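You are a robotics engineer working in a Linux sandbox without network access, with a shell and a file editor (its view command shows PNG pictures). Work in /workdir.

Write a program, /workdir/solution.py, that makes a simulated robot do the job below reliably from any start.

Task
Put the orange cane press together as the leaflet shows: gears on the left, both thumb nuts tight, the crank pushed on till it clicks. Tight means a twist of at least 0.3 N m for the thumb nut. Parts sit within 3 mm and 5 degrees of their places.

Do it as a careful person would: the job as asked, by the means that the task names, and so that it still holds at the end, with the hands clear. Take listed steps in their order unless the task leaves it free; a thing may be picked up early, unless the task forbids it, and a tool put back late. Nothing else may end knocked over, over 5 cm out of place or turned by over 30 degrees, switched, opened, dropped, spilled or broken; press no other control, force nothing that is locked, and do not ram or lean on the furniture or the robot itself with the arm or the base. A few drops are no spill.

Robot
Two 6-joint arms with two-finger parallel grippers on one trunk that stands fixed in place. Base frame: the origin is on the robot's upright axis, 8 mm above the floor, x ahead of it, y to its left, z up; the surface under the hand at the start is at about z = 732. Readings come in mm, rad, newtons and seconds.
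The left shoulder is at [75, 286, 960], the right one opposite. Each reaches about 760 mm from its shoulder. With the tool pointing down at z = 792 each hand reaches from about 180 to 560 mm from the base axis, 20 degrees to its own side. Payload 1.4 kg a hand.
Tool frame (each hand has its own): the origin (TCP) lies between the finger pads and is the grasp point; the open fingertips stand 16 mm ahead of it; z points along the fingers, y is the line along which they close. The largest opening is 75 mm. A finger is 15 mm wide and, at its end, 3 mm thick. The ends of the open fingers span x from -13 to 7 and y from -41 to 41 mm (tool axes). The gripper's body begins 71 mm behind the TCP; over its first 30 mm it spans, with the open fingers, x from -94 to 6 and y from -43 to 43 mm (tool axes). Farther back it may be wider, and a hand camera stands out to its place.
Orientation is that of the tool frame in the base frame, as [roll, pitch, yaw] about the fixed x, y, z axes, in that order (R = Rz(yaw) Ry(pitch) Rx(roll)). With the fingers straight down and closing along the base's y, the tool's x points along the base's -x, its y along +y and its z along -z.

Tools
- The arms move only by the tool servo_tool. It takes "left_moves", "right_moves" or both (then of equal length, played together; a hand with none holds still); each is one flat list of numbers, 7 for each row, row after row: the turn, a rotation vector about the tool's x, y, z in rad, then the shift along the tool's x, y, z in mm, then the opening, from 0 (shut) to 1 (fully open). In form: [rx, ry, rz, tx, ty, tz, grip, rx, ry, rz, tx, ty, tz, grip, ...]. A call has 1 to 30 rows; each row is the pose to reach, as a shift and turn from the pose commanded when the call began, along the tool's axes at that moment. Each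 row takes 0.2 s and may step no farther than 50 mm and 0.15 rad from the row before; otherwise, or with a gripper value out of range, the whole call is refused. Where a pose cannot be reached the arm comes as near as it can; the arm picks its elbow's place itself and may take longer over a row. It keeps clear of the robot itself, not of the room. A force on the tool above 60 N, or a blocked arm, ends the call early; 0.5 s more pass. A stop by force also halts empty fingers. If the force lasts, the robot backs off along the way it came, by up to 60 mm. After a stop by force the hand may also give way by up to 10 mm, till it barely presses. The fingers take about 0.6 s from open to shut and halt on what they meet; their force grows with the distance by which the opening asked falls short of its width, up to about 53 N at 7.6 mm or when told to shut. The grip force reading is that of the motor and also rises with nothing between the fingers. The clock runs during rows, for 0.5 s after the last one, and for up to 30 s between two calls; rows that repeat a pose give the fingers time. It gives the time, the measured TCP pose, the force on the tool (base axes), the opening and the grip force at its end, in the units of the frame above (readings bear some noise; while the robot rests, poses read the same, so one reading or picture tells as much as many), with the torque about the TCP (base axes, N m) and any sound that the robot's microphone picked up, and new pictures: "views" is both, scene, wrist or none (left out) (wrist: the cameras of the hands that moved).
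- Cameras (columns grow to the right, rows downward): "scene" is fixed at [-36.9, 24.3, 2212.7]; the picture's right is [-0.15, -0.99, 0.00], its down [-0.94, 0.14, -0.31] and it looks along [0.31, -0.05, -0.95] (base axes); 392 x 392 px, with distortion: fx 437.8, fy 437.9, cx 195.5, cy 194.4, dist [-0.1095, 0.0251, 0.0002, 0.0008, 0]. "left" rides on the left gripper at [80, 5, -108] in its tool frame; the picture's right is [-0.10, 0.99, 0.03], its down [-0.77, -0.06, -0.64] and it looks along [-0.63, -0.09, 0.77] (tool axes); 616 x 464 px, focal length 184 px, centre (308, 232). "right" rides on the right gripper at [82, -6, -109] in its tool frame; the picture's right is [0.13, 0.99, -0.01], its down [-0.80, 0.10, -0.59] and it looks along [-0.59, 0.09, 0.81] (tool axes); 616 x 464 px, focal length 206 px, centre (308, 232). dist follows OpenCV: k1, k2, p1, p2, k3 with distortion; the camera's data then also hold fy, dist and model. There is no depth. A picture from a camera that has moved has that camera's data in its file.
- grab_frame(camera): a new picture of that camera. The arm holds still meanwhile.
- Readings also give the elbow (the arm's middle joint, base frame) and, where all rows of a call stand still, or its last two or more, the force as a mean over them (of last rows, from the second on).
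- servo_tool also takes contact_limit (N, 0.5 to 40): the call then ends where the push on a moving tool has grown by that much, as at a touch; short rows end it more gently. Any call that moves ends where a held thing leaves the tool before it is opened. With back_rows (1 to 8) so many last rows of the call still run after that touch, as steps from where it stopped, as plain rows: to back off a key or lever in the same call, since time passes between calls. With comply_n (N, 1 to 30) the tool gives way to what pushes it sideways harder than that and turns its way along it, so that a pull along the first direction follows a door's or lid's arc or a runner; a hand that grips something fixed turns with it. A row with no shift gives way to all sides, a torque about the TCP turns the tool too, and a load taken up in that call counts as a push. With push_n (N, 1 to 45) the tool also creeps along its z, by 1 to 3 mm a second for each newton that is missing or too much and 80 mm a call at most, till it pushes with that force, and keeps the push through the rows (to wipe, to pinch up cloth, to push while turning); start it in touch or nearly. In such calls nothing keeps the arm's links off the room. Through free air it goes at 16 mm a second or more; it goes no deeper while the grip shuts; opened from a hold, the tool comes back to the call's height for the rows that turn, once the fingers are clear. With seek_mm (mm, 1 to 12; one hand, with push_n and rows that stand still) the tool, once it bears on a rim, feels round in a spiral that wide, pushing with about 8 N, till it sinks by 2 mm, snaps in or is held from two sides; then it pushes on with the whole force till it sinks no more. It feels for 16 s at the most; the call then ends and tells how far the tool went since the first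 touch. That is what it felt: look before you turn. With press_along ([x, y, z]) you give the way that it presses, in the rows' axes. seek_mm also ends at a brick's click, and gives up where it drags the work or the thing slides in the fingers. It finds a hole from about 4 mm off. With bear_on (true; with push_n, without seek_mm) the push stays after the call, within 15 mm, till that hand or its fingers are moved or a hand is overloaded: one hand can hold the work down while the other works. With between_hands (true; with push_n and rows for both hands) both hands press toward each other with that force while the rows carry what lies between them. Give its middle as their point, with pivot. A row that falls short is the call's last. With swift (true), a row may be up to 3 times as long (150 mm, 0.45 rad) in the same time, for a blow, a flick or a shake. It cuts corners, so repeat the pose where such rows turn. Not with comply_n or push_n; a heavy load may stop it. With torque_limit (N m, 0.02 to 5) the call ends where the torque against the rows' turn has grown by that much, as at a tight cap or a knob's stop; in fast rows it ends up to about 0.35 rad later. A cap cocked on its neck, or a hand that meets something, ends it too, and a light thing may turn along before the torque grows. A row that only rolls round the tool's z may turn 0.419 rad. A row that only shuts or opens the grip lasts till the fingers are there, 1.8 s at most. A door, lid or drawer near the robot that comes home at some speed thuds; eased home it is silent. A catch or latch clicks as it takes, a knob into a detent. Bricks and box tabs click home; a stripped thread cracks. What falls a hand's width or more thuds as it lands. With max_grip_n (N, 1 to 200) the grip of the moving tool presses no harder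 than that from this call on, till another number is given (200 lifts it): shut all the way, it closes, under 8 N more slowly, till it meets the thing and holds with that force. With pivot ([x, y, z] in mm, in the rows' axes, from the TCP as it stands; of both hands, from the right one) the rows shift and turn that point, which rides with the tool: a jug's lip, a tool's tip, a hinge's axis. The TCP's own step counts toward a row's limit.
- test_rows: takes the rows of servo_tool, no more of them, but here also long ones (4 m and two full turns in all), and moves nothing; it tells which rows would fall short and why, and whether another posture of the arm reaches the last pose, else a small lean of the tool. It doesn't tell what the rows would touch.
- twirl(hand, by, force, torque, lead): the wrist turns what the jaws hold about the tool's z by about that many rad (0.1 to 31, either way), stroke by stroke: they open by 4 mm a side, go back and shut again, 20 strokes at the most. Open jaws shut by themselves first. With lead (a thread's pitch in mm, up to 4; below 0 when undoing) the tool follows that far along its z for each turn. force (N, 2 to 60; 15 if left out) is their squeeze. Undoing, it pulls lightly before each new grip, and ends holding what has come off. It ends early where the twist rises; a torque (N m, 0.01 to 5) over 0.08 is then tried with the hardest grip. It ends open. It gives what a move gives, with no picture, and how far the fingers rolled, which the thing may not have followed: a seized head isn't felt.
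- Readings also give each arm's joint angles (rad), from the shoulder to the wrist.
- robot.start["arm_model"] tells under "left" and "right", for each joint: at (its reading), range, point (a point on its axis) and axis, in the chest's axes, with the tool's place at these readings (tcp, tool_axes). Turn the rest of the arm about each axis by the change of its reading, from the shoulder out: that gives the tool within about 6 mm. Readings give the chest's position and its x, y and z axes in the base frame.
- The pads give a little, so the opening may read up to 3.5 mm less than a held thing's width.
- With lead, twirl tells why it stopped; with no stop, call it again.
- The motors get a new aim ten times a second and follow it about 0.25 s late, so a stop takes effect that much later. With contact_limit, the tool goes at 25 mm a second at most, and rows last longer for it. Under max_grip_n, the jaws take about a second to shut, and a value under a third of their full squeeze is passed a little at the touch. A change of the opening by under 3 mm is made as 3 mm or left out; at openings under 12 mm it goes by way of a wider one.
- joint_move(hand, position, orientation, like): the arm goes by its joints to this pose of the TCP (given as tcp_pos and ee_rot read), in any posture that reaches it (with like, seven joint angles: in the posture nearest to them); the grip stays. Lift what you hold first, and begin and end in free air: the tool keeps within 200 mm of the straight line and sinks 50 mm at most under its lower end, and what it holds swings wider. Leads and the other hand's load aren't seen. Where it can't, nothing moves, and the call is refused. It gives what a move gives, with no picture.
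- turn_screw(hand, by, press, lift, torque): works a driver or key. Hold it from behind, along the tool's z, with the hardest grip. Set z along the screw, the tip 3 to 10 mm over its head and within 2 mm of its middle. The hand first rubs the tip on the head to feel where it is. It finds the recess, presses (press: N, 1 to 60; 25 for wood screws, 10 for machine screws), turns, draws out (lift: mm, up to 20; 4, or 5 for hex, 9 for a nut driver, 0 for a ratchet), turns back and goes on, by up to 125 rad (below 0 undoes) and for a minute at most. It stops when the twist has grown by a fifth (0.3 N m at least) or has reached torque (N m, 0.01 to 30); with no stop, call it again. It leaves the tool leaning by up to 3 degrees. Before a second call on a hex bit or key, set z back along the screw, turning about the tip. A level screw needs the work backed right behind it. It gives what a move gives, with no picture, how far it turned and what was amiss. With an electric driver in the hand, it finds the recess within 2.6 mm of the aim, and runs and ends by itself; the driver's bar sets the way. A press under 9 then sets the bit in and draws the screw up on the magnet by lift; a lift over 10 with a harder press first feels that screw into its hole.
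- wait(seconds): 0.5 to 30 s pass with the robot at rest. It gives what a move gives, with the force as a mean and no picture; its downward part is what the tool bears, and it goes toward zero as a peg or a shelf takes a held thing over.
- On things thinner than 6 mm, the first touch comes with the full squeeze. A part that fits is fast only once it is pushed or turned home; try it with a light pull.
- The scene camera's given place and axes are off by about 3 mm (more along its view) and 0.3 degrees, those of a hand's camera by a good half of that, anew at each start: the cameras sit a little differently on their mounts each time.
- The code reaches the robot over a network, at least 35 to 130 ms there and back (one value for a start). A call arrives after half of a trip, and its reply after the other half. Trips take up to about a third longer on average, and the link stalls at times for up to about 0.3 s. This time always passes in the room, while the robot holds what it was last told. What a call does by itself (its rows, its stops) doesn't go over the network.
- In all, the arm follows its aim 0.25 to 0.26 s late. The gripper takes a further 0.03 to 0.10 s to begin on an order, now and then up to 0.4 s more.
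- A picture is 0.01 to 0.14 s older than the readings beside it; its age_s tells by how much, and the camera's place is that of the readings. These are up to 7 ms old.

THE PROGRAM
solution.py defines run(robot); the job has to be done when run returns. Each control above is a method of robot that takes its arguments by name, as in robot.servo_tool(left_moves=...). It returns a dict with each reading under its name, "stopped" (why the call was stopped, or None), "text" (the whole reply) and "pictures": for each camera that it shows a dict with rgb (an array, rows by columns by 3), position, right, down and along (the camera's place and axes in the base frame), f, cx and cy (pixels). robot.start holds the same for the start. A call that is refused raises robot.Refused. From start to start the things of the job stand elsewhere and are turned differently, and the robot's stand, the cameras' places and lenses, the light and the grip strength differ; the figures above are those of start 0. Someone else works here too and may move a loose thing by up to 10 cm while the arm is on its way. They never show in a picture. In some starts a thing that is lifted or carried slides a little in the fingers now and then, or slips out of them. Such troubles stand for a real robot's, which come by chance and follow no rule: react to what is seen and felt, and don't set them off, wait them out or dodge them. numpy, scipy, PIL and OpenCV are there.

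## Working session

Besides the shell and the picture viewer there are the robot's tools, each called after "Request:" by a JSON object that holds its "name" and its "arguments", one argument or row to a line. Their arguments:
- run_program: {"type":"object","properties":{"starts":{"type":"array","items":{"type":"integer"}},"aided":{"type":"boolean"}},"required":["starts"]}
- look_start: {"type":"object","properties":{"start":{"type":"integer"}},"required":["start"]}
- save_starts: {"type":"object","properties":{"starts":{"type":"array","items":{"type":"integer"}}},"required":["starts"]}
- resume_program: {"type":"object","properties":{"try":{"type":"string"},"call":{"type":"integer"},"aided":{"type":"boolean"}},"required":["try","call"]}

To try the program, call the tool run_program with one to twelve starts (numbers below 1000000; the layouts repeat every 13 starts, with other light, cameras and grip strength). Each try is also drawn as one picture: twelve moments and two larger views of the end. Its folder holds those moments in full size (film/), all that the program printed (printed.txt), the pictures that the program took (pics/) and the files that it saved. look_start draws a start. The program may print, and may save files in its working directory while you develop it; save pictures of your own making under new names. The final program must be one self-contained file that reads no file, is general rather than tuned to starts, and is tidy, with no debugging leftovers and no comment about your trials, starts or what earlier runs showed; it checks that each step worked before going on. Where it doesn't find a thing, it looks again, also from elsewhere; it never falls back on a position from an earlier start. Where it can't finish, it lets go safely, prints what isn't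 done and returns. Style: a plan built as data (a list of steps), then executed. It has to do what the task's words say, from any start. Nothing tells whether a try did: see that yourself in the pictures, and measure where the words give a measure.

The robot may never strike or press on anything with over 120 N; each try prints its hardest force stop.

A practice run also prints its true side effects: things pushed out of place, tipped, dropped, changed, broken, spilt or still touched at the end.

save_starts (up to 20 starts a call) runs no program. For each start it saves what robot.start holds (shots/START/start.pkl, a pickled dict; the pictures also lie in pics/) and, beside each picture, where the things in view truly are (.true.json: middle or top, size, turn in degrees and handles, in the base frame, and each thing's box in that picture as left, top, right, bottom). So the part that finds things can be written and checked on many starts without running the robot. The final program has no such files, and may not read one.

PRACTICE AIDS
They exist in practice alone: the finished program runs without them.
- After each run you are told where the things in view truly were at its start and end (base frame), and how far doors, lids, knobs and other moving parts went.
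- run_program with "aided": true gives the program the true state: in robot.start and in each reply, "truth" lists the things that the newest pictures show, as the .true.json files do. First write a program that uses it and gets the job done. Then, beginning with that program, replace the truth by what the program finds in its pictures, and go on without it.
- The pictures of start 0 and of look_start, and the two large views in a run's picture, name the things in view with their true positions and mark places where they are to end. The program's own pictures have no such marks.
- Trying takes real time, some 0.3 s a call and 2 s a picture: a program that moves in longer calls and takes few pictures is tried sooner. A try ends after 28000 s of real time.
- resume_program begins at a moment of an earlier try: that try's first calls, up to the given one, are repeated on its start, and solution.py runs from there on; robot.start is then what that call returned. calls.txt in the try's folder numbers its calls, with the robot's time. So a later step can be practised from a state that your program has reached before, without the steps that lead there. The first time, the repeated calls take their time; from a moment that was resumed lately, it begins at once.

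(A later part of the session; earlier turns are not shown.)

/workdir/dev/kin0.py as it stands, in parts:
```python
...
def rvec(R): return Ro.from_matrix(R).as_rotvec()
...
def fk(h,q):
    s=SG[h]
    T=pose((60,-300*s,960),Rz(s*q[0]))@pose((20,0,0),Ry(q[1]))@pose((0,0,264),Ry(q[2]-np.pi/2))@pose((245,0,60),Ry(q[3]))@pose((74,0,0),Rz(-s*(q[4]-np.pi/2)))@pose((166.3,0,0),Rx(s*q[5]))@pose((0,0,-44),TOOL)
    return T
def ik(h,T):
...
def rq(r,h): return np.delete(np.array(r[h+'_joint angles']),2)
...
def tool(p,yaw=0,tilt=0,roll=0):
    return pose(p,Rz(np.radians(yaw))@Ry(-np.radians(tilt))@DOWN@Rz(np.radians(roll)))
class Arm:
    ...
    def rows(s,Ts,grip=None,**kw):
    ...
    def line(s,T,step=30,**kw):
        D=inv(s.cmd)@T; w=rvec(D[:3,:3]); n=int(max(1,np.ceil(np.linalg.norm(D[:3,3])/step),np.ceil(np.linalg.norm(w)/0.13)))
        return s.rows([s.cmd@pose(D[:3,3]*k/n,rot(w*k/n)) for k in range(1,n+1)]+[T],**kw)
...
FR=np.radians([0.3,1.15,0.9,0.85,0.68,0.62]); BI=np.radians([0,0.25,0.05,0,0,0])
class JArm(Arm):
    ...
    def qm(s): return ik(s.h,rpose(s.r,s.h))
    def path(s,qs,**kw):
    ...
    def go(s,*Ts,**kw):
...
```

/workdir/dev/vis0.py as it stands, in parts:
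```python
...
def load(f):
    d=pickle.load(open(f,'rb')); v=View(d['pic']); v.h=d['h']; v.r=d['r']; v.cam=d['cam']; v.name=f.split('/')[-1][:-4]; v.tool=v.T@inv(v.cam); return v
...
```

View /workdir/pics/m.png

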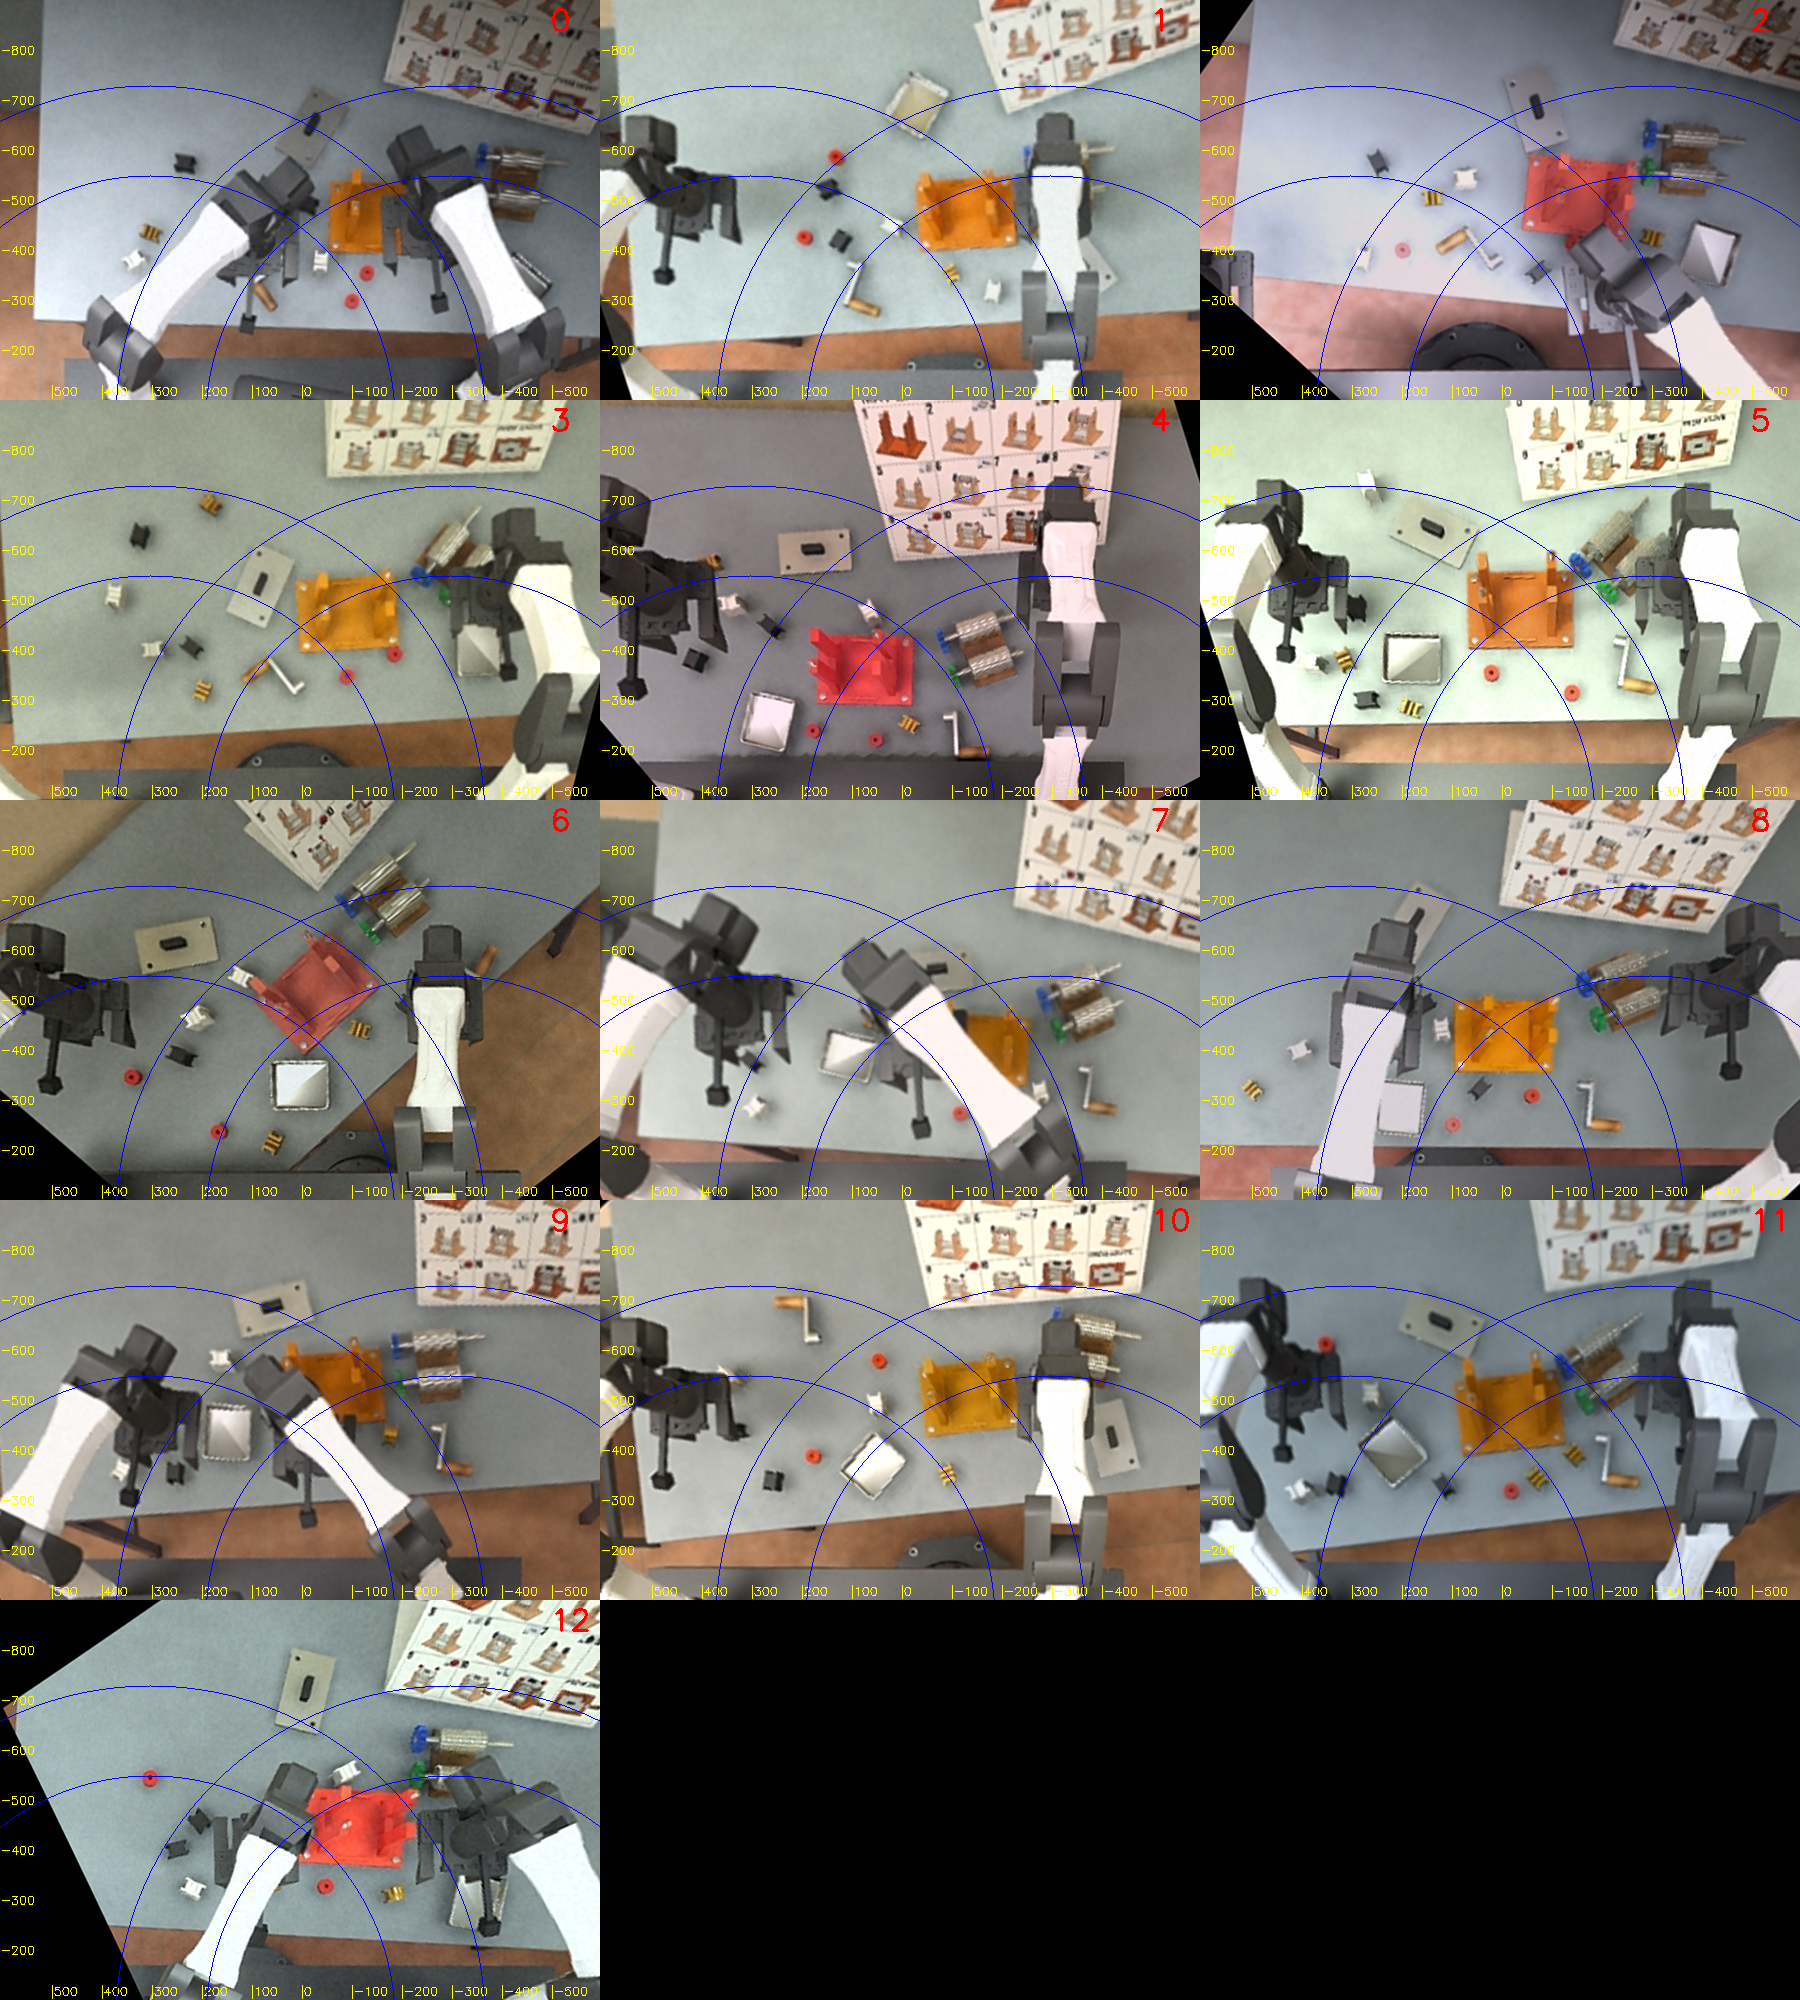

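```bash
cd /workdir; cat > solution.py <<'EOF'
import sys; sys.path.insert(0,'/workdir/dev')
from kin0 import *
def run(robot):
    sys.stdout=open('log.txt','w',buffering=1)
    A=JArm(robot,'right'); h='right'; rng=np.random.default_rng(1); L=[]
    def send(qs,tag,**kw):
        r=A.rows([fk(h,q) for q in qs],swift=True,**kw)
        L.append(dict(tag=tag,qs=np.array(qs),q=A.qm(),qr=rq(r,h),F=r[h+'_wrist_force'],M=r[h+'_moment'],Fm=r.get(h+'_mean force'),t=r['clock']))
    for T in [tool((440,-330,980),0,20),tool((560,-350,960),-20,35)]:
        A.go(T); q0=ik(h,T)
        for k in range(20):
            q=q0+rng.uniform(-1.6,1.6,6)*FR; send([q]*4,'step')
        for k in range(70):
            q=A.qm(); s=np.where(rng.uniform(-.01,.01,6)+q0-q>0,1,-1)
            send([q+s*rng.uniform(0.7,2.4,6)*FR,q],'pulse')
        for k in range(30):
            q=A.qm(); s=np.where(rng.uniform(-.01,.01,6)+q0-q>0,1,-1); a=q+s*rng.uniform(0.7,2.0,6)*FR
            send([a,a,a,q],'long')
    print(A.r)
    pickle.dump(L,open('L.pkl','wb'))
EOF
```

```text
(no output)
```

Request:
{"name": "run_program", "arguments": {
  "starts": [43,17,5,8]
}}

```text
start 43: the program ran to its end; ended at 281 s after 242 calls; force stops 0; side effects: none; picture: runs/012_start43/film.png
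truly, at the start (base frame, mm): juice pan middle [250.0, 247.0, 751.0], turned -103.0 degrees; brass bearing middle [562.0, 362.0, 750.0], turned -164.0 degrees; brass bearing middle [245.0, -30.0, 750.0], turned 150.0 degrees; white bearing middle [459.0, 44.0, 762.0], turned -64.0 degrees; white bearing middle [475.0, 311.0, 762.0], turned 11.0 degrees; black bearing middle [370.0, 389.0, 756.0], turned -112.0 degrees; black bearing middle [437.0, 242.0, 756.0], turned -43.0 degrees; green gear roller middle [361.0, -184.0, 771.0], turned -90.0 degrees; blue gear roller middle [432.0, -172.0, 771.0], turned -104.0 degrees; top plate middle [588.0, 159.0, 754.0], turned -86.0 degrees; thumb nut middle [233.0, 161.0, 748.0], turned -133.0 degrees; thumb nut middle [215.0, 37.0, 748.0], turned -88.0 degrees; press crank middle [226.0, -142.0, 751.0], turned -178.0 degrees; roller rest middle [396.0, -178.0, 749.0], turned -70.0 degrees; press leaflet middle [684.0, -200.0, 873.0], turned -85.0 degrees
truly, at the end (base frame, mm): juice pan middle [250.0, 247.0, 751.0], turned -103.0 degrees; brass bearing middle [562.0, 362.0, 750.0], turned -164.0 degrees; brass bearing middle [245.0, -30.0, 750.0], turned 150.0 degrees; white bearing middle [459.0, 44.0, 762.0], turned -64.0 degrees; white bearing middle [475.0, 311.0, 762.0], turned 11.0 degrees; black bearing middle [370.0, 389.0, 756.0], turned -112.0 degrees; black bearing middle [437.0, 242.0, 756.0], turned -43.0 degrees; green gear roller middle [361.0, -184.0, 771.0], turned -90.0 degrees; blue gear roller middle [432.0, -172.0, 771.0], turned -104.0 degrees; top plate middle [588.0, 159.0, 754.0], turned -86.0 degrees; thumb nut middle [233.0, 161.0, 748.0], turned -133.0 degrees; thumb nut middle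 [215.0, 37.0, 748.0], turned -88.0 degrees; press crank middle [226.0, -142.0, 751.0], turned -178.0 degrees; press leaflet middle [684.0, -200.0, 873.0], turned -85.0 degrees; roller rest middle [396.0, -178.0, 749.0], turned -70.0 degrees

start 17: the program ran to its end; ended at 283 s after 242 calls; force stops 0; side effects: none; picture: runs/012_start17/film.png
truly, at the start (base frame, mm): juice pan middle [250.0, 247.0, 751.0], turned -103.0 degrees; brass bearing middle [562.0, 362.0, 750.0], turned -164.0 degrees; brass bearing middle [245.0, -30.0, 750.0], turned 150.0 degrees; white bearing middle [459.0, 44.0, 762.0], turned -64.0 degrees; white bearing middle [475.0, 311.0, 762.0], turned 11.0 degrees; black bearing middle [370.0, 389.0, 756.0], turned -112.0 degrees; black bearing middle [437.0, 242.0, 756.0], turned -43.0 degrees; green gear roller middle [361.0, -184.0, 771.0], turned -90.0 degrees; blue gear roller middle [432.0, -172.0, 771.0], turned -104.0 degrees; top plate middle [588.0, 159.0, 754.0], turned -86.0 degrees; thumb nut middle [233.0, 161.0, 748.0], turned -133.0 degrees; thumb nut middle [215.0, 37.0, 748.0], turned -88.0 degrees; press crank middle [226.0, -142.0, 751.0], turned -178.0 degrees; roller rest middle [396.0, -178.0, 749.0], turned -70.0 degrees; press leaflet middle [684.0, -200.0, 873.0], turned -85.0 degrees
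truly, at the end (base frame, mm): juice pan middle [250.0, 247.0, 751.0], turned -103.0 degrees; brass bearing middle [562.0, 362.0, 750.0], turned -164.0 degrees; brass bearing middle [245.0, -30.0, 750.0], turned 150.0 degrees; white bearing middle [459.0, 44.0, 762.0], turned -64.0 degrees; white bearing middle [475.0, 311.0, 762.0], turned 11.0 degrees; black bearing middle [370.0, 389.0, 756.0], turned -112.0 degrees; black bearing middle [437.0, 242.0, 756.0], turned -43.0 degrees; green gear roller middle [361.0, -184.0, 771.0], turned -90.0 degrees; blue gear roller middle [432.0, -172.0, 771.0], turned -104.0 degrees; top plate middle [588.0, 159.0, 754.0], turned -86.0 degrees; thumb nut middle [233.0, 161.0, 748.0], turned -133.0 degrees; thumb nut middle [215.0, 37.0, 748.0], turned -88.0 degrees; press crank middle [226.0, -142.0, 751.0], turned -178.0 degrees; press leaflet middle [684.0, -200.0, 873.0], turned -85.0 degrees; roller rest middle [396.0, -178.0, 749.0], turned -70.0 degrees

start 5: the program ran to its end; ended at 279 s after 242 calls; force stops 0; side effects: none; picture: runs/012_start5/film.png
truly, at the start (base frame, mm): juice pan middle [380.0, 173.0, 756.0], turned 179.0 degrees; brass bearing middle [378.0, 307.0, 755.0], turned -67.0 degrees; brass bearing middle [283.0, 176.0, 755.0], turned 161.0 degrees; white bearing middle [367.0, 365.0, 768.0], turned 174.0 degrees; white bearing middle [711.0, 255.0, 768.0], turned -74.0 degrees; black bearing middle [478.0, 282.0, 761.0], turned 88.0 degrees; black bearing middle [297.0, 262.0, 761.0], turned 5.0 degrees; green gear roller middle [558.0, -261.0, 779.0], turned -43.0 degrees; blue gear roller middle [619.0, -219.0, 779.0], turned -48.0 degrees; top plate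 middle [636.0, 133.0, 759.0], turned 65.0 degrees; thumb nut middle [353.0, 18.0, 753.0], turned 94.0 degrees; thumb nut middle [315.0, -142.0, 753.0], turned -105.0 degrees; press crank middle [370.0, -266.0, 756.0], turned 170.0 degrees; roller rest middle [588.0, -240.0, 753.0], turned -44.0 degrees; press leaflet middle [831.0, -233.0, 876.0], turned -79.0 degrees
truly, at the end (base frame, mm): juice pan middle [380.0, 173.0, 756.0], turned 179.0 degrees; brass bearing middle [378.0, 307.0, 755.0], turned -67.0 degrees; brass bearing middle [283.0, 176.0, 755.0], turned 161.0 degrees; white bearing middle [367.0, 365.0, 768.0], turned 174.0 degrees; white bearing middle [711.0, 255.0, 768.0], turned -74.0 degrees; black bearing middle [478.0, 282.0, 761.0], turned 88.0 degrees; black bearing middle [297.0, 262.0, 761.0], turned 5.0 degrees; green gear roller middle [558.0, -261.0, 779.0], turned -43.0 degrees; blue gear roller middle [619.0, -219.0, 779.0], turned -48.0 degrees; top plate middle [636.0, 133.0, 759.0], turned 65.0 degrees; thumb nut middle [353.0, 18.0, 753.0], turned 94.0 degrees; thumb nut middle [315.0, -142.0, 753.0], turned -105.0 degrees; press crank middle [370.0, -266.0, 756.0], turned 170.0 degrees; roller rest middle [588.0, -240.0, 753.0], turned -44.0 degrees; press leaflet middle [831.0, -233.0, 876.0], turned -79.0 degrees

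start 8: the program ran to its end; ended at 281 s after 242 calls; force stops 0; side effects: none; picture: runs/012_start8/film.png
truly, at the start (base frame, mm): juice pan middle [278.0, 196.0, 745.0], turned -96.0 degrees; brass bearing middle [316.0, 488.0, 744.0], turned -47.0 degrees; brass bearing middle [462.0, 275.0, 744.0], turned -85.0 degrees; white bearing middle [387.0, 391.0, 756.0], turned -156.0 degrees; white bearing middle [427.0, 116.0, 756.0], turned -81.0 degrees; black bearing middle [315.0, 40.0, 750.0], turned 46.0 degrees; black bearing middle [481.0, 147.0, 750.0], turned -150.0 degrees; green gear roller middle [474.0, -254.0, 766.0], turned -71.0 degrees; blue gear roller middle [546.0, -240.0, 766.0], turned -68.0 degrees; top plate middle [647.0, 164.0, 748.0], turned -32.0 degrees; thumb nut middle [245.0, 92.0, 742.0], turned -104.0 degrees; thumb nut middle [302.0, -65.0, 742.0], turned -159.0 degrees; press crank middle [281.0, -199.0, 745.0], turned 175.0 degrees; roller rest middle [510.0, -247.0, 742.0], turned -68.0 degrees; press leaflet middle [749.0, -223.0, 866.0], turned -98.0 degrees
truly, at the end (base frame, mm): juice pan middle [278.0, 196.0, 745.0], turned -96.0 degrees; brass bearing middle [316.0, 488.0, 744.0], turned -47.0 degrees; brass bearing middle [462.0, 275.0, 744.0], turned -85.0 degrees; white bearing middle [387.0, 391.0, 756.0], turned -156.0 degrees; white bearing middle [427.0, 116.0, 756.0], turned -81.0 degrees; black bearing middle [315.0, 40.0, 750.0], turned 46.0 degrees; black bearing middle [481.0, 147.0, 750.0], turned -150.0 degrees; green gear roller middle [474.0, -254.0, 766.0], turned -71.0 degrees; blue gear roller middle [546.0, -240.0, 766.0], turned -68.0 degrees; top plate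 middle [647.0, 164.0, 748.0], turned -32.0 degrees; thumb nut middle [245.0, 92.0, 742.0], turned -104.0 degrees; thumb nut middle [302.0, -65.0, 742.0], turned -159.0 degrees; press crank middle [281.0, -199.0, 745.0], turned 175.0 degrees; roller rest middle [510.0, -247.0, 742.0], turned -68.0 degrees; press leaflet middle [749.0, -223.0, 866.0], turned -98.0 degrees
```

```bash
cd /workdir/dev; tail -c 1500 ../runs/012_start43/log.txt | head -c 900; echo; cat > c1.py <<'EOF'
from kin0 import *
def jac(h,q):
    T=fk(h,q); return np.array([np.r_[(fk(h,q+e*1e-6)[:3,3]-T[:3,3])/1e-3,rvec(fk(h,q+e*1e-6)[:3,:3]@T[:3,:3].T)/1e-6] for e in np.eye(6)]).T
for st in (43,17,5,8):
    L=pickle.load(open(f'../runs/012_start{st}/L.pkl','rb')); print('start',st)
    for half in (L[:120],L[120:]):
        S=[l for l in half if l['tag']=='step']
        e=np.array([l['qs'][-1]-l['q'] for l in S]); tau=np.array([jac('right',l['q']).T@np.r_[l['F'],l['M']] for l in S])
        o=[]
        for j in range(6):
            c=np.polyfit(e[:,j],tau[:,j],1); o.append(f'{c[0]:6.1f} {np.degrees(-c[1]/c[0]):5.2f} ({np.std(tau[:,j]-np.polyval(c,e[:,j])):.2f}) [{np.degrees(e[:,j].min()):.2f},{np.degrees(e[:,j].max()):.2f}]')
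        print(' | '.join(o))
im=np.full((4*300,6*300,3),255,np.uint8)
for a,st in enumerate((43,17,5,8)):
    L=pickle.load(open(f'../runs/012_start{st}/L.pkl','rb'))
    for j in range(6):
        o=np.array([j*300+150,a*300+150])
        for k in range(-2,3): cv2.line(im,tuple(o+[k*50,-150]),tuple(o+[k*50,150]),(220,)*3); cv2.line(im,tuple(o+[-150,k*100]),tuple(o+[150,k*100]),(220,)*3) if abs(k)<2 else 0
        for i,(p,l) in enumerate(zip(L,L[1:])):
            if i==119: continue
            x=np.degrees(l['qs'][0]-p['q'])[j]; y=np.degrees(l['q']-p['q'])[j]
            if abs(x)<3 and abs(y)<1.5: cv2.circle(im,tuple((o+[x*50,-y*100]).astype(int)),2,{'pulse':(255,0,0),'long':(0,0,255),'step':(0,160,0)}[l['tag']],-1 if i<120 else 1)
cv2.imwrite('../pics/m.png',im)
EOF
python3 c1.py
```

```text
ent: [0.01, 0.02, -0.02]\nleft_gripper_width: 75.0\nleft_finger_force: 0.1\nleft_joint angles: [0.424, 0.089, 0.0, 1.532, 1.518, 1.576, 0.415]\nleft_elbow: [100.1, 282.0, 1223.0]\nright_tcp_pos: [566.0, -345.7, 968.0]\nright_ee_rot: [3.126, 0.633, 2.784]\nright_wrist_force: [-0.9, -1.3, -0.3]\nright_moment: [0.04, 0.03, 0.01]\nright_gripper_width: 75.0\nright_finger_force: 0.0\nright_joint angles: [-0.058, 0.524, 0.0, 1.288, 0.716, 1.731, 0.243]\nright_elbow: [212.0, -309.0, 1188.9]\nright joints allow a turn about the tool's z of: [1.745, -2.269]\nchest position: [0.1, 0.0, 960.1]\nchest axes: [[1.0, 0.0, 0.0], [0.0, 1.0, 0.0], [0.0, 0.0, 1.0]]", 'clock': 280.8, 'left_tcp_pos': [281.9, 181.1, 1029.9], 'left_ee_rot': [3.136, 0.003, 3.133], 'left_wrist_force': [0.6, -0.3, -0.4], 'left_moment': [0.01, 0.02, -0.02], 'left_gripper_width': 75.0, 'left_finger_force': 0.1, 'left_joint angles': 
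start 43
 -35.5 -0.07 (0.16) [-0.25,0.31] |    5.4 -0.61 (0.29) [-1.69,1.33] |  -45.4 -0.16 (0.38) [-1.32,0.65] |    8.7  0.07 (0.40) [-1.07,1.13] |   -5.9  0.13 (0.08) [-0.74,0.45] |   -0.8  0.14 (0.03) [-0.61,0.68]
 -11.1  0.17 (0.26) [-0.37,0.26] |    5.9 -0.77 (0.44) [-1.83,1.07] |  -62.7 -0.09 (0.36) [-1.46,0.76] |   -1.3 -0.63 (0.53) [-0.76,1.12] |   -0.0 -26.84 (0.09) [-0.66,0.72] |   -4.2  0.09 (0.04) [-0.59,0.68]
start 17
 -33.8  0.17 (0.15) [-0.30,0.30] |   -0.7  1.92 (0.26) [-1.60,1.21] |  -29.7 -0.15 (0.36) [-1.00,1.15] |   -0.5 -12.59 (0.38) [-0.90,0.90] |   -3.2 -0.49 (0.08) [-0.64,0.63] |   -1.2  0.38 (0.03) [-0.83,0.53]
  -9.9 -0.22 (0.30) [-0.36,0.33] |   -2.7  0.56 (0.34) [-1.78,1.21] |  -43.7 -0.36 (0.44) [-1.53,0.77] |   -7.9 -0.69 (0.45) [-0.84,1.33] |   -4.3  0.05 (0.10) [-0.84,0.67] |   -0.8 -0.03 (0.04) [-0.66,0.67]
start 5
  -8.4  0.24 (0.15) [-0.53,0.18] |   -2.3  3.67 (0.27) [-1.55,1.18] |  -58.7 -0.17 (0.23) [-1.05,0.41] |    7.0  0.14 (0.40) [-1.25,0.89] |   -1.0 -1.41 (0.08) [-0.88,0.51] |   -2.2  0.04 (0.03) [-0.69,0.59]
   4.6  1.79 (0.24) [-0.09,0.51] |   -0.1  1.37 (0.43) [-1.62,1.51] |  -47.5 -0.18 (0.39) [-1.72,1.11] |   -8.3 -0.52 (0.48) [-1.13,1.22] |   -1.1  1.88 (0.09) [-0.75,0.92] |   -2.8 -0.18 (0.04) [-0.74,0.73]
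start 8
 -17.7  0.07 (0.16) [-0.42,0.33] |    0.9 -6.31 (0.24) [-1.44,1.19] |  -28.3 -0.01 (0.50) [-1.21,0.74] |   -7.2  0.01 (0.44) [-0.79,0.93] |   -1.6 -0.35 (0.08) [-0.85,0.74] |   -2.9  0.17 (0.03) [-0.65,0.67]
 -10.7 -0.27 (0.31) [-0.22,0.38] |  -10.3  0.60 (0.40) [-1.72,1.36] |  -36.4  0.02 (0.38) [-1.72,1.17] |   -3.8  1.09 (0.44) [-1.08,0.89] |   -2.5  0.32 (0.10) [-0.76,0.83] |   -1.8 -0.32 (0.05) [-0.88,0.50]
```

View /workdir/pics/m.png

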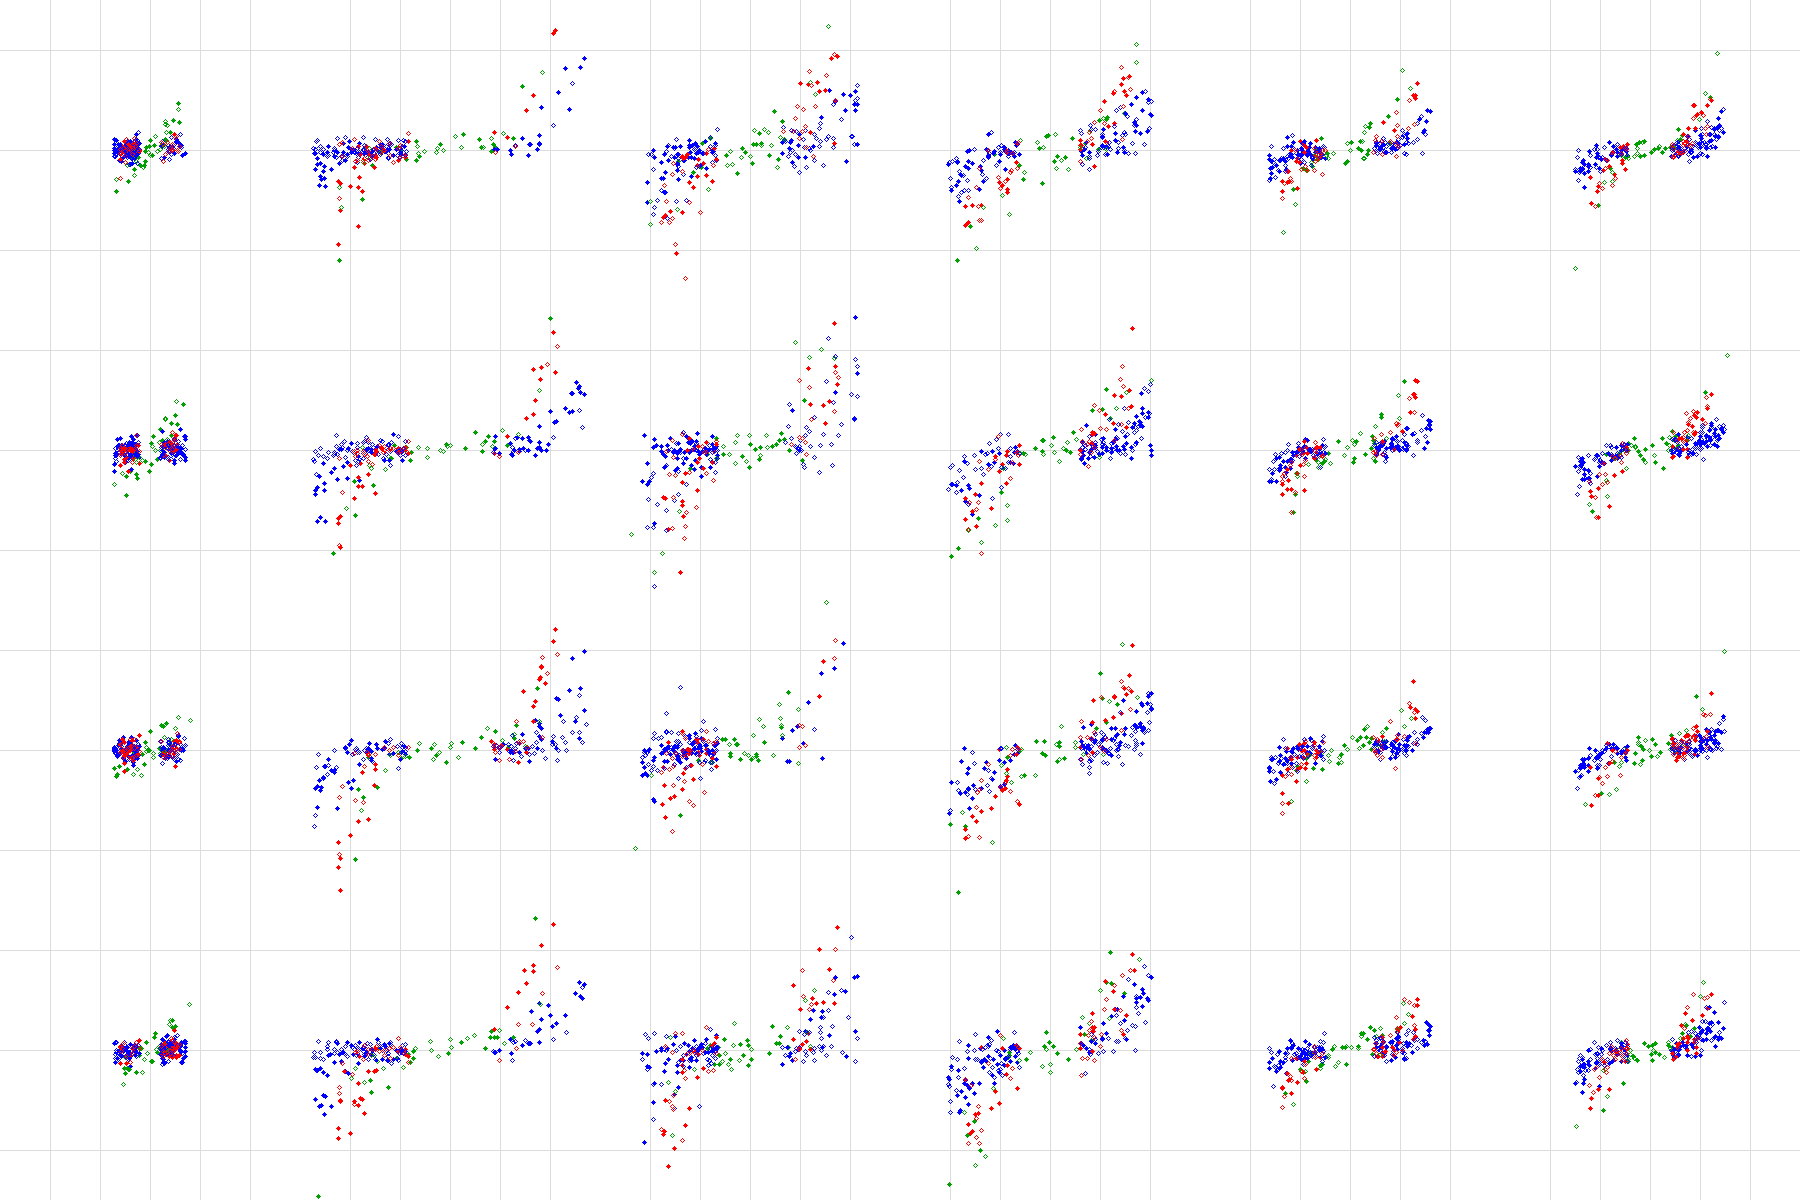

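```bash
mkdir -p /workdir/src; cd /workdir/src; cat > p1_geometry.py <<'EOF'
"""Puts the cane press together with two soft arms.

Every thing is a small solid model. One Kalman filter fits these models to the edges in the
pictures and so learns where the things are and how far the arms' readings are off. A planner
picks hand and grip for each part, and the steps of PLAN (at the end) are carried out and checked.
Lengths are in mm and angles in rad. Poses are 4 x 4 matrices, single or stacked.
"""
import itertools
import math
from dataclasses import dataclass, field

import cv2
import numpy as np
from scipy.spatial import ConvexHull
from scipy.spatial.transform import Rotation

cv2.setNumThreads(1)

# ------------------------------------------------------------------------------------- geometry

DEG = math.pi / 180
X, Y, Z = np.eye(3)


def norm(v):
    return np.linalg.norm(v, axis=-1)


def unit(v):
    return v / np.maximum(norm(v), 1e-9)[..., None]


def shift(x=0.0, y=0.0, z=0.0):
    """The pose that shifts by x, y and z."""
    p = np.stack(np.broadcast_arrays(x, y, z), -1)
    T = np.zeros(p.shape[:-1] + (4, 4)) + np.eye(4)
    T[..., :3, 3] = p
    return T


def turn(axis, angle):
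    """The pose that turns about the axis "x", "y" or "z"."""
    i, j = {"x": (1, 2), "y": (2, 0), "z": (0, 1)}[axis]
    T = np.zeros(np.shape(angle) + (4, 4)) + np.eye(4)
    T[..., i, i] = T[..., j, j] = np.cos(angle)
    T[..., j, i] = np.sin(angle)
    T[..., i, j] = -T[..., j, i]
    return T


def twist(v):
    """The pose with the shift v[:3] and the rotation vector v[3:]."""
    T = np.eye(4)
    T[:3, :3] = cv2.Rodrigues(np.asarray(v[3:], float))[0]
    T[:3, 3] = v[:3]
    return T


def untwist(T):
    return np.concatenate([T[..., :3, 3], Rotation.from_matrix(T[..., :3, :3]).as_rotvec()], -1)


def inv(T):
    return np.linalg.inv(T)


def apply(T, points):
    return np.asarray(points) @ np.swapaxes(T[..., :3, :3], -1, -2) + T[..., None, :3, 3]


def origin(T):
    return T[..., :3, 3]


def heading(T):
    return math.atan2(T[1, 0], T[0, 0])


def difference(A, B):
    """Shift and rotation vector, in base axes, that lead from pose B to pose A."""
    spin = Rotation.from_matrix(A[..., :3, :3] @ np.swapaxes(B[..., :3, :3], -1, -2)).as_rotvec()
    return np.concatenate([origin(A) - origin(B), spin], -1)


def displaced(T, v):
    """Pose T, shifted by v[:3] and turned about its own origin by v[3:], in base axes."""
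    return shift(*origin(T)) @ twist(v) @ shift(*-origin(T)) @ T


def between(A, B, mm, rad=0.08):
    """Poses on the straight way from A (left out) to B, with steps no longer than given."""
    d = difference(B, A)
    n = max(1, math.ceil(norm(d[:3]) / mm), math.ceil(norm(d[3:]) / rad))
    return np.array([displaced(A, d * k / n) for k in range(1, n + 1)])


def grid(*axes):
    """All combinations of the values, one array for each axis."""
    return [a.ravel() for a in np.meshgrid(*axes, indexing="ij")]


# ----------------------------------------------------------------------------------- kinematics

SIDES = {"left": -1, "right": 1}
JOINT_LOW = np.array([-2.58, -1.535, 0.035, -1.535, 0.035, -2.059])
JOINT_HIGH = np.array([3.01, 2.059, 3.054, 1.535, 3.106, 2.059])
UPPER_ARM, FOREARM, ELBOW_OFFSET, WRIST, HAND, HAND_OFFSET = 264, 245, 60, 74, 166.3, 44
FLANGE_TO_TOOL = shift(HAND, 0, -HAND_OFFSET) @ turn("y", math.pi / 2)
POINTING_DOWN = turn("y", math.pi)


def arm_base(side):
    return np.array([60.0, -300.0 * SIDES[side], 960.0])


def links(side, q):
    """Frames of shoulder, elbow, both wrist joints and tool at the joint angles q."""
    s = SIDES[side]
    q = np.moveaxis(q, -1, 0)
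    shoulder = shift(*arm_base(side)) @ turn("z", s * q[0]) @ shift(20) @ turn("y", q[1])
    elbow = shoulder @ shift(z=UPPER_ARM) @ turn("y", q[2] - math.pi / 2)
    pitch = elbow @ shift(FOREARM, 0, ELBOW_OFFSET) @ turn("y", q[3])
    yaw = pitch @ shift(WRIST) @ turn("z", s * (math.pi / 2 - q[4]))
    return shoulder, elbow, pitch, yaw, yaw @ turn("x", s * q[5]) @ FLANGE_TO_TOOL


def forward(side, q):
    return links(side, q)[-1]


def inverse(side, T):
    """Joint angles for the tool pose T; out of reach, the elbow's angle lies below its range."""
    s = SIDES[side]
    w = origin(T) - HAND_OFFSET * T[..., :3, 0] - HAND * T[..., :3, 2] - arm_base(side)
    swing = np.arctan2(w[..., 1], w[..., 0])
    R = turn("z", -swing) @ T
    yaw = np.arcsin(np.clip(R[..., 1, 2], -1, 1))
    pitch = np.arctan2(-R[..., 2, 2], R[..., 0, 2])
    out = np.hypot(w[..., 0], w[..., 1]) - 20 - WRIST * np.cos(pitch)
    up = w[..., 2] + WRIST * np.sin(pitch)
    fore = math.hypot(FOREARM, ELBOW_OFFSET)
    c = (out**2 + up**2 - UPPER_ARM**2 - fore**2) / (2 * UPPER_ARM * fore)
    bend = np.arccos(np.clip(c, -1, 1))
    q1 = np.arctan2(out, up) - np.arctan2(fore * np.sin(bend), UPPER_ARM + fore * np.cos(bend))
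    q2 = np.where(c < 1, bend + math.atan2(ELBOW_OFFSET, FOREARM), 1 - c)
    M = turn("z", -yaw) @ turn("y", -pitch) @ R @ turn("y", -math.pi / 2)
    roll = np.arctan2(M[..., 2, 1], M[..., 1, 1])
    return np.stack([s * swing, q1, q2, pitch - q1 - q2 + math.pi / 2, math.pi / 2 - s * yaw, s * roll], -1)


def leeway(q):
    """How far the joints are from their stops, or the arm from being stretched out."""
    stretched = (q[..., 2] - math.atan2(ELBOW_OFFSET, FOREARM)) / 3
    return np.minimum(np.minimum(q - JOINT_LOW, JOINT_HIGH - q).min(-1), stretched)


def jacobian(side, q, point=np.eye(4)):
    """Motion of a frame that rides with the tool (mm and rad, base axes) for each joint's turn."""
    T = forward(side, q + 1e-5 * np.eye(7, 6)) @ point
    return difference(T[:6], T[6]).T / 1e-5


def tool_pose(point, azimuth, tilt, roll=0.0):
    """The tool at a point, leaning from straight down by tilt towards the azimuth."""
    return shift(*point) @ turn("z", azimuth) @ turn("y", -tilt) @ POINTING_DOWN @ turn("z", roll)
EOF
cat > /workdir/dev/build.py <<'EOF'
import glob
open('/workdir/dev/press.py','w').write('\n\n'.join(open(f).read() for f in sorted(glob.glob('/workdir/src/p*.py'))))
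EOF
cd /workdir/dev; python3 build.py; python3 -c "
from press import *
import kin0,time
q=np.array([.3,.2,1.3,.9,1.3,.5])
for h in SIDES: print(np.abs(forward(h,q)-kin0.fk(h,q)).max(), np.abs(inverse(h,forward(h,q))-q).max())
t=time.time(); [forward('left',q) for i in range(1000)]; print(time.time()-t); t=time.time(); inverse('left',forward('left',np.tile(q,(10000,1)))); print(time.time()-t)
"
cd /workdir; cat > solution.py <<'EOF'
import sys,pickle; sys.path.insert(0,'/workdir/dev')
from press import *
np.set_printoptions(precision=2,suppress=True,linewidth=200)
FR=np.radians([0.4,1.3,1.0,0.85,0.68,0.62])
class A_:
    def __init__(s,robot,h):
        s.robot=robot;s.h=h;s.r=robot.start
    def read(s):
        T=shift(*s.r[s.h+'_tcp_pos']); T[:3,:3]=Rotation.from_euler('xyz',s.r[s.h+'_ee_rot']).as_matrix(); return T
    def q(s): return inverse(s.h,s.read())
    def sync(s,T):
        s.r=s.robot.joint_move(hand=s.h,position=origin(T).tolist(),orientation=Rotation.from_matrix(T[:3,:3]).as_euler('xyz').tolist()); s.cmd=T
    def send(s,qs):
        T=forward(s.h,np.array(qs)); v=untwist(inv(s.cmd)@T)
        s.r=s.robot.servo_tool(**{s.h+'_moves':np.c_[v[:,3:],v[:,:3],np.ones(len(v))].ravel().tolist()},swift=True); s.cmd=T[-1]
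        if 'out of reach' in s.r['text'] or s.r['stopped']: print(s.r['text'])
SUB=np.array(list(itertools.product([0,1],repeat=6)),float)
def run(robot):
    sys.stdout=open('log.txt','w',buffering=1)
    h='right'; A=A_(robot,h); rng=np.random.default_rng(1); L=[]
    Wt=np.r_[1,1,1,[1/DEG*0.8]*3]
    for T0 in [tool_pose((440,-330,960),-.3,20*DEG),tool_pose((550,-400,930),-40*DEG,30*DEG)]:
        A.sync(T0); A.send([inverse(h,T0)]*3)
        b=np.radians([[.5,1.6,1.2,.9,.7,.65]]*2); slope=np.array([.6,1.3,1.2,.8,.5,.5]); sig=np.radians([.05,.08,.08,.06,.05,.05])
        for k in range(12):
            T=displaced(T0,np.r_[rng.normal(0,1.5,3),rng.normal(0,.005,3)]); log=[]
            for it in range(7):
                q=A.q(); e=difference(T,A.read())*Wt; J=jacobian(h,q)*Wt[:,None]
                log.append(round(float(norm(e[:3])),1))
                Js=J*SUB[:,None,:]; dq=np.linalg.solve(Js.swapaxes(1,2)@Js+np.diag((norm(J.T)*.15)**2),(Js.swapaxes(1,2)@e)[...,None])[...,0]
                c=norm(dq@J.T-e)**2+(SUB*(norm(J.T)**2*(sig**2+(.15*dq)**2))).sum(1); dq=dq[c.argmin()]
                if not dq.any(): break
                s=np.sign(dq); i=((s>0).astype(int),np.arange(6)); a=b[i]+np.abs(dq)/slope; mid=(b[1]-b[0])/2*.8
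                p=np.where(s!=0,q+s*a,q+mid)
                A.send([p,p,q+dq+mid]); d=(A.q()-q)*s
                L.append(('A',q,s*a,A.q()-q,dq))
                b[i]+=np.where(s!=0,np.clip((np.abs(dq)-d)/slope*np.where(d>.04*DEG,.6,1.),-.4*DEG,.25*DEG),0)
            print('A',log,difference(T,A.read())*np.r_[1,1,1,[1/DEG]*3])
        print(np.degrees(b))
        for amp in (1.7,2.1):
          bias=np.zeros(6)
          for k in range(12):
            T=displaced(T0,np.r_[rng.normal(0,1.5,3),rng.normal(0,.005,3)]); qt=inverse(h,T)
            A.send([qt+bias+FR*np.array([1,1,-1,1,1,1])*(-1)**n*a for n,a in enumerate(np.r_[[amp]*6,np.linspace(amp,1.0,8),0])])
            print('B',amp,difference(T,A.read())*np.r_[1,1,1,[1/DEG]*3],np.degrees(qt-A.q())); bias+=(qt-A.q())*(.8 if k<2 else .3)
          print(np.degrees(bias))
    pickle.dump(L,open('L.pkl','wb'))
EOF
```

```text
2.2737367544323206e-13 1.7763568394002505e-15
2.2737367544323206e-13 1.7763568394002505e-15
0.08316779136657715
0.013193368911743164
```

Request:
{"name": "run_program", "arguments": {
  "starts": [43,17]
}}

```text
start 43: the program ran to its end; ended at 368 s after 214 calls; force stops 0; side effects: none; picture: runs/013_start43/film.png
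truly, at the start (base frame, mm): juice pan middle [250.0, 247.0, 751.0], turned -103.0 degrees; brass bearing middle [562.0, 362.0, 750.0], turned -164.0 degrees; brass bearing middle [245.0, -30.0, 750.0], turned 150.0 degrees; white bearing middle [459.0, 44.0, 762.0], turned -64.0 degrees; white bearing middle [475.0, 311.0, 762.0], turned 11.0 degrees; black bearing middle [370.0, 389.0, 756.0], turned -112.0 degrees; black bearing middle [437.0, 242.0, 756.0], turned -43.0 degrees; green gear roller middle [361.0, -184.0, 771.0], turned -90.0 degrees; blue gear roller middle [432.0, -172.0, 771.0], turned -104.0 degrees; top plate middle [588.0, 159.0, 754.0], turned -86.0 degrees; thumb nut middle [233.0, 161.0, 748.0], turned -133.0 degrees; thumb nut middle [215.0, 37.0, 748.0], turned -88.0 degrees; press crank middle [226.0, -142.0, 751.0], turned -178.0 degrees; roller rest middle [396.0, -178.0, 749.0], turned -70.0 degrees; press leaflet middle [684.0, -200.0, 873.0], turned -85.0 degrees
truly, at the end (base frame, mm): juice pan middle [250.0, 247.0, 751.0], turned -103.0 degrees; brass bearing middle [562.0, 362.0, 750.0], turned -164.0 degrees; brass bearing middle [245.0, -30.0, 750.0], turned 150.0 degrees; white bearing middle [459.0, 44.0, 762.0], turned -64.0 degrees; white bearing middle [475.0, 311.0, 762.0], turned 11.0 degrees; black bearing middle [370.0, 389.0, 756.0], turned -112.0 degrees; black bearing middle [437.0, 242.0, 756.0], turned -43.0 degrees; green gear roller middle [361.0, -184.0, 771.0], turned -90.0 degrees; blue gear roller middle [432.0, -172.0, 771.0], turned -104.0 degrees; top plate middle [588.0, 159.0, 754.0], turned -86.0 degrees; thumb nut middle [233.0, 161.0, 748.0], turned -133.0 degrees; thumb nut middle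 [215.0, 37.0, 748.0], turned -88.0 degrees; press crank middle [226.0, -142.0, 751.0], turned -178.0 degrees; press leaflet middle [684.0, -200.0, 873.0], turned -85.0 degrees; roller rest middle [396.0, -178.0, 749.0], turned -70.0 degrees

start 17: the program ran to its end; ended at 368 s after 212 calls; force stops 0; side effects: none; picture: runs/013_start17/film.png
truly, at the start (base frame, mm): juice pan middle [250.0, 247.0, 751.0], turned -103.0 degrees; brass bearing middle [562.0, 362.0, 750.0], turned -164.0 degrees; brass bearing middle [245.0, -30.0, 750.0], turned 150.0 degrees; white bearing middle [459.0, 44.0, 762.0], turned -64.0 degrees; white bearing middle [475.0, 311.0, 762.0], turned 11.0 degrees; black bearing middle [370.0, 389.0, 756.0], turned -112.0 degrees; black bearing middle [437.0, 242.0, 756.0], turned -43.0 degrees; green gear roller middle [361.0, -184.0, 771.0], turned -90.0 degrees; blue gear roller middle [432.0, -172.0, 771.0], turned -104.0 degrees; top plate middle [588.0, 159.0, 754.0], turned -86.0 degrees; thumb nut middle [233.0, 161.0, 748.0], turned -133.0 degrees; thumb nut middle [215.0, 37.0, 748.0], turned -88.0 degrees; press crank middle [226.0, -142.0, 751.0], turned -178.0 degrees; roller rest middle [396.0, -178.0, 749.0], turned -70.0 degrees; press leaflet middle [684.0, -200.0, 873.0], turned -85.0 degrees
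truly, at the end (base frame, mm): juice pan middle [250.0, 247.0, 751.0], turned -103.0 degrees; brass bearing middle [562.0, 362.0, 750.0], turned -164.0 degrees; brass bearing middle [245.0, -30.0, 750.0], turned 150.0 degrees; white bearing middle [459.0, 44.0, 762.0], turned -64.0 degrees; white bearing middle [475.0, 311.0, 762.0], turned 11.0 degrees; black bearing middle [370.0, 389.0, 756.0], turned -112.0 degrees; black bearing middle [437.0, 242.0, 756.0], turned -43.0 degrees; green gear roller middle [361.0, -184.0, 771.0], turned -90.0 degrees; blue gear roller middle [432.0, -172.0, 771.0], turned -104.0 degrees; top plate middle [588.0, 159.0, 754.0], turned -86.0 degrees; thumb nut middle [233.0, 161.0, 748.0], turned -133.0 degrees; thumb nut middle [215.0, 37.0, 748.0], turned -88.0 degrees; press crank middle [226.0, -142.0, 751.0], turned -178.0 degrees; press leaflet middle [684.0, -200.0, 873.0], turned -85.0 degrees; roller rest middle [396.0, -178.0, 749.0], turned -70.0 degrees
```

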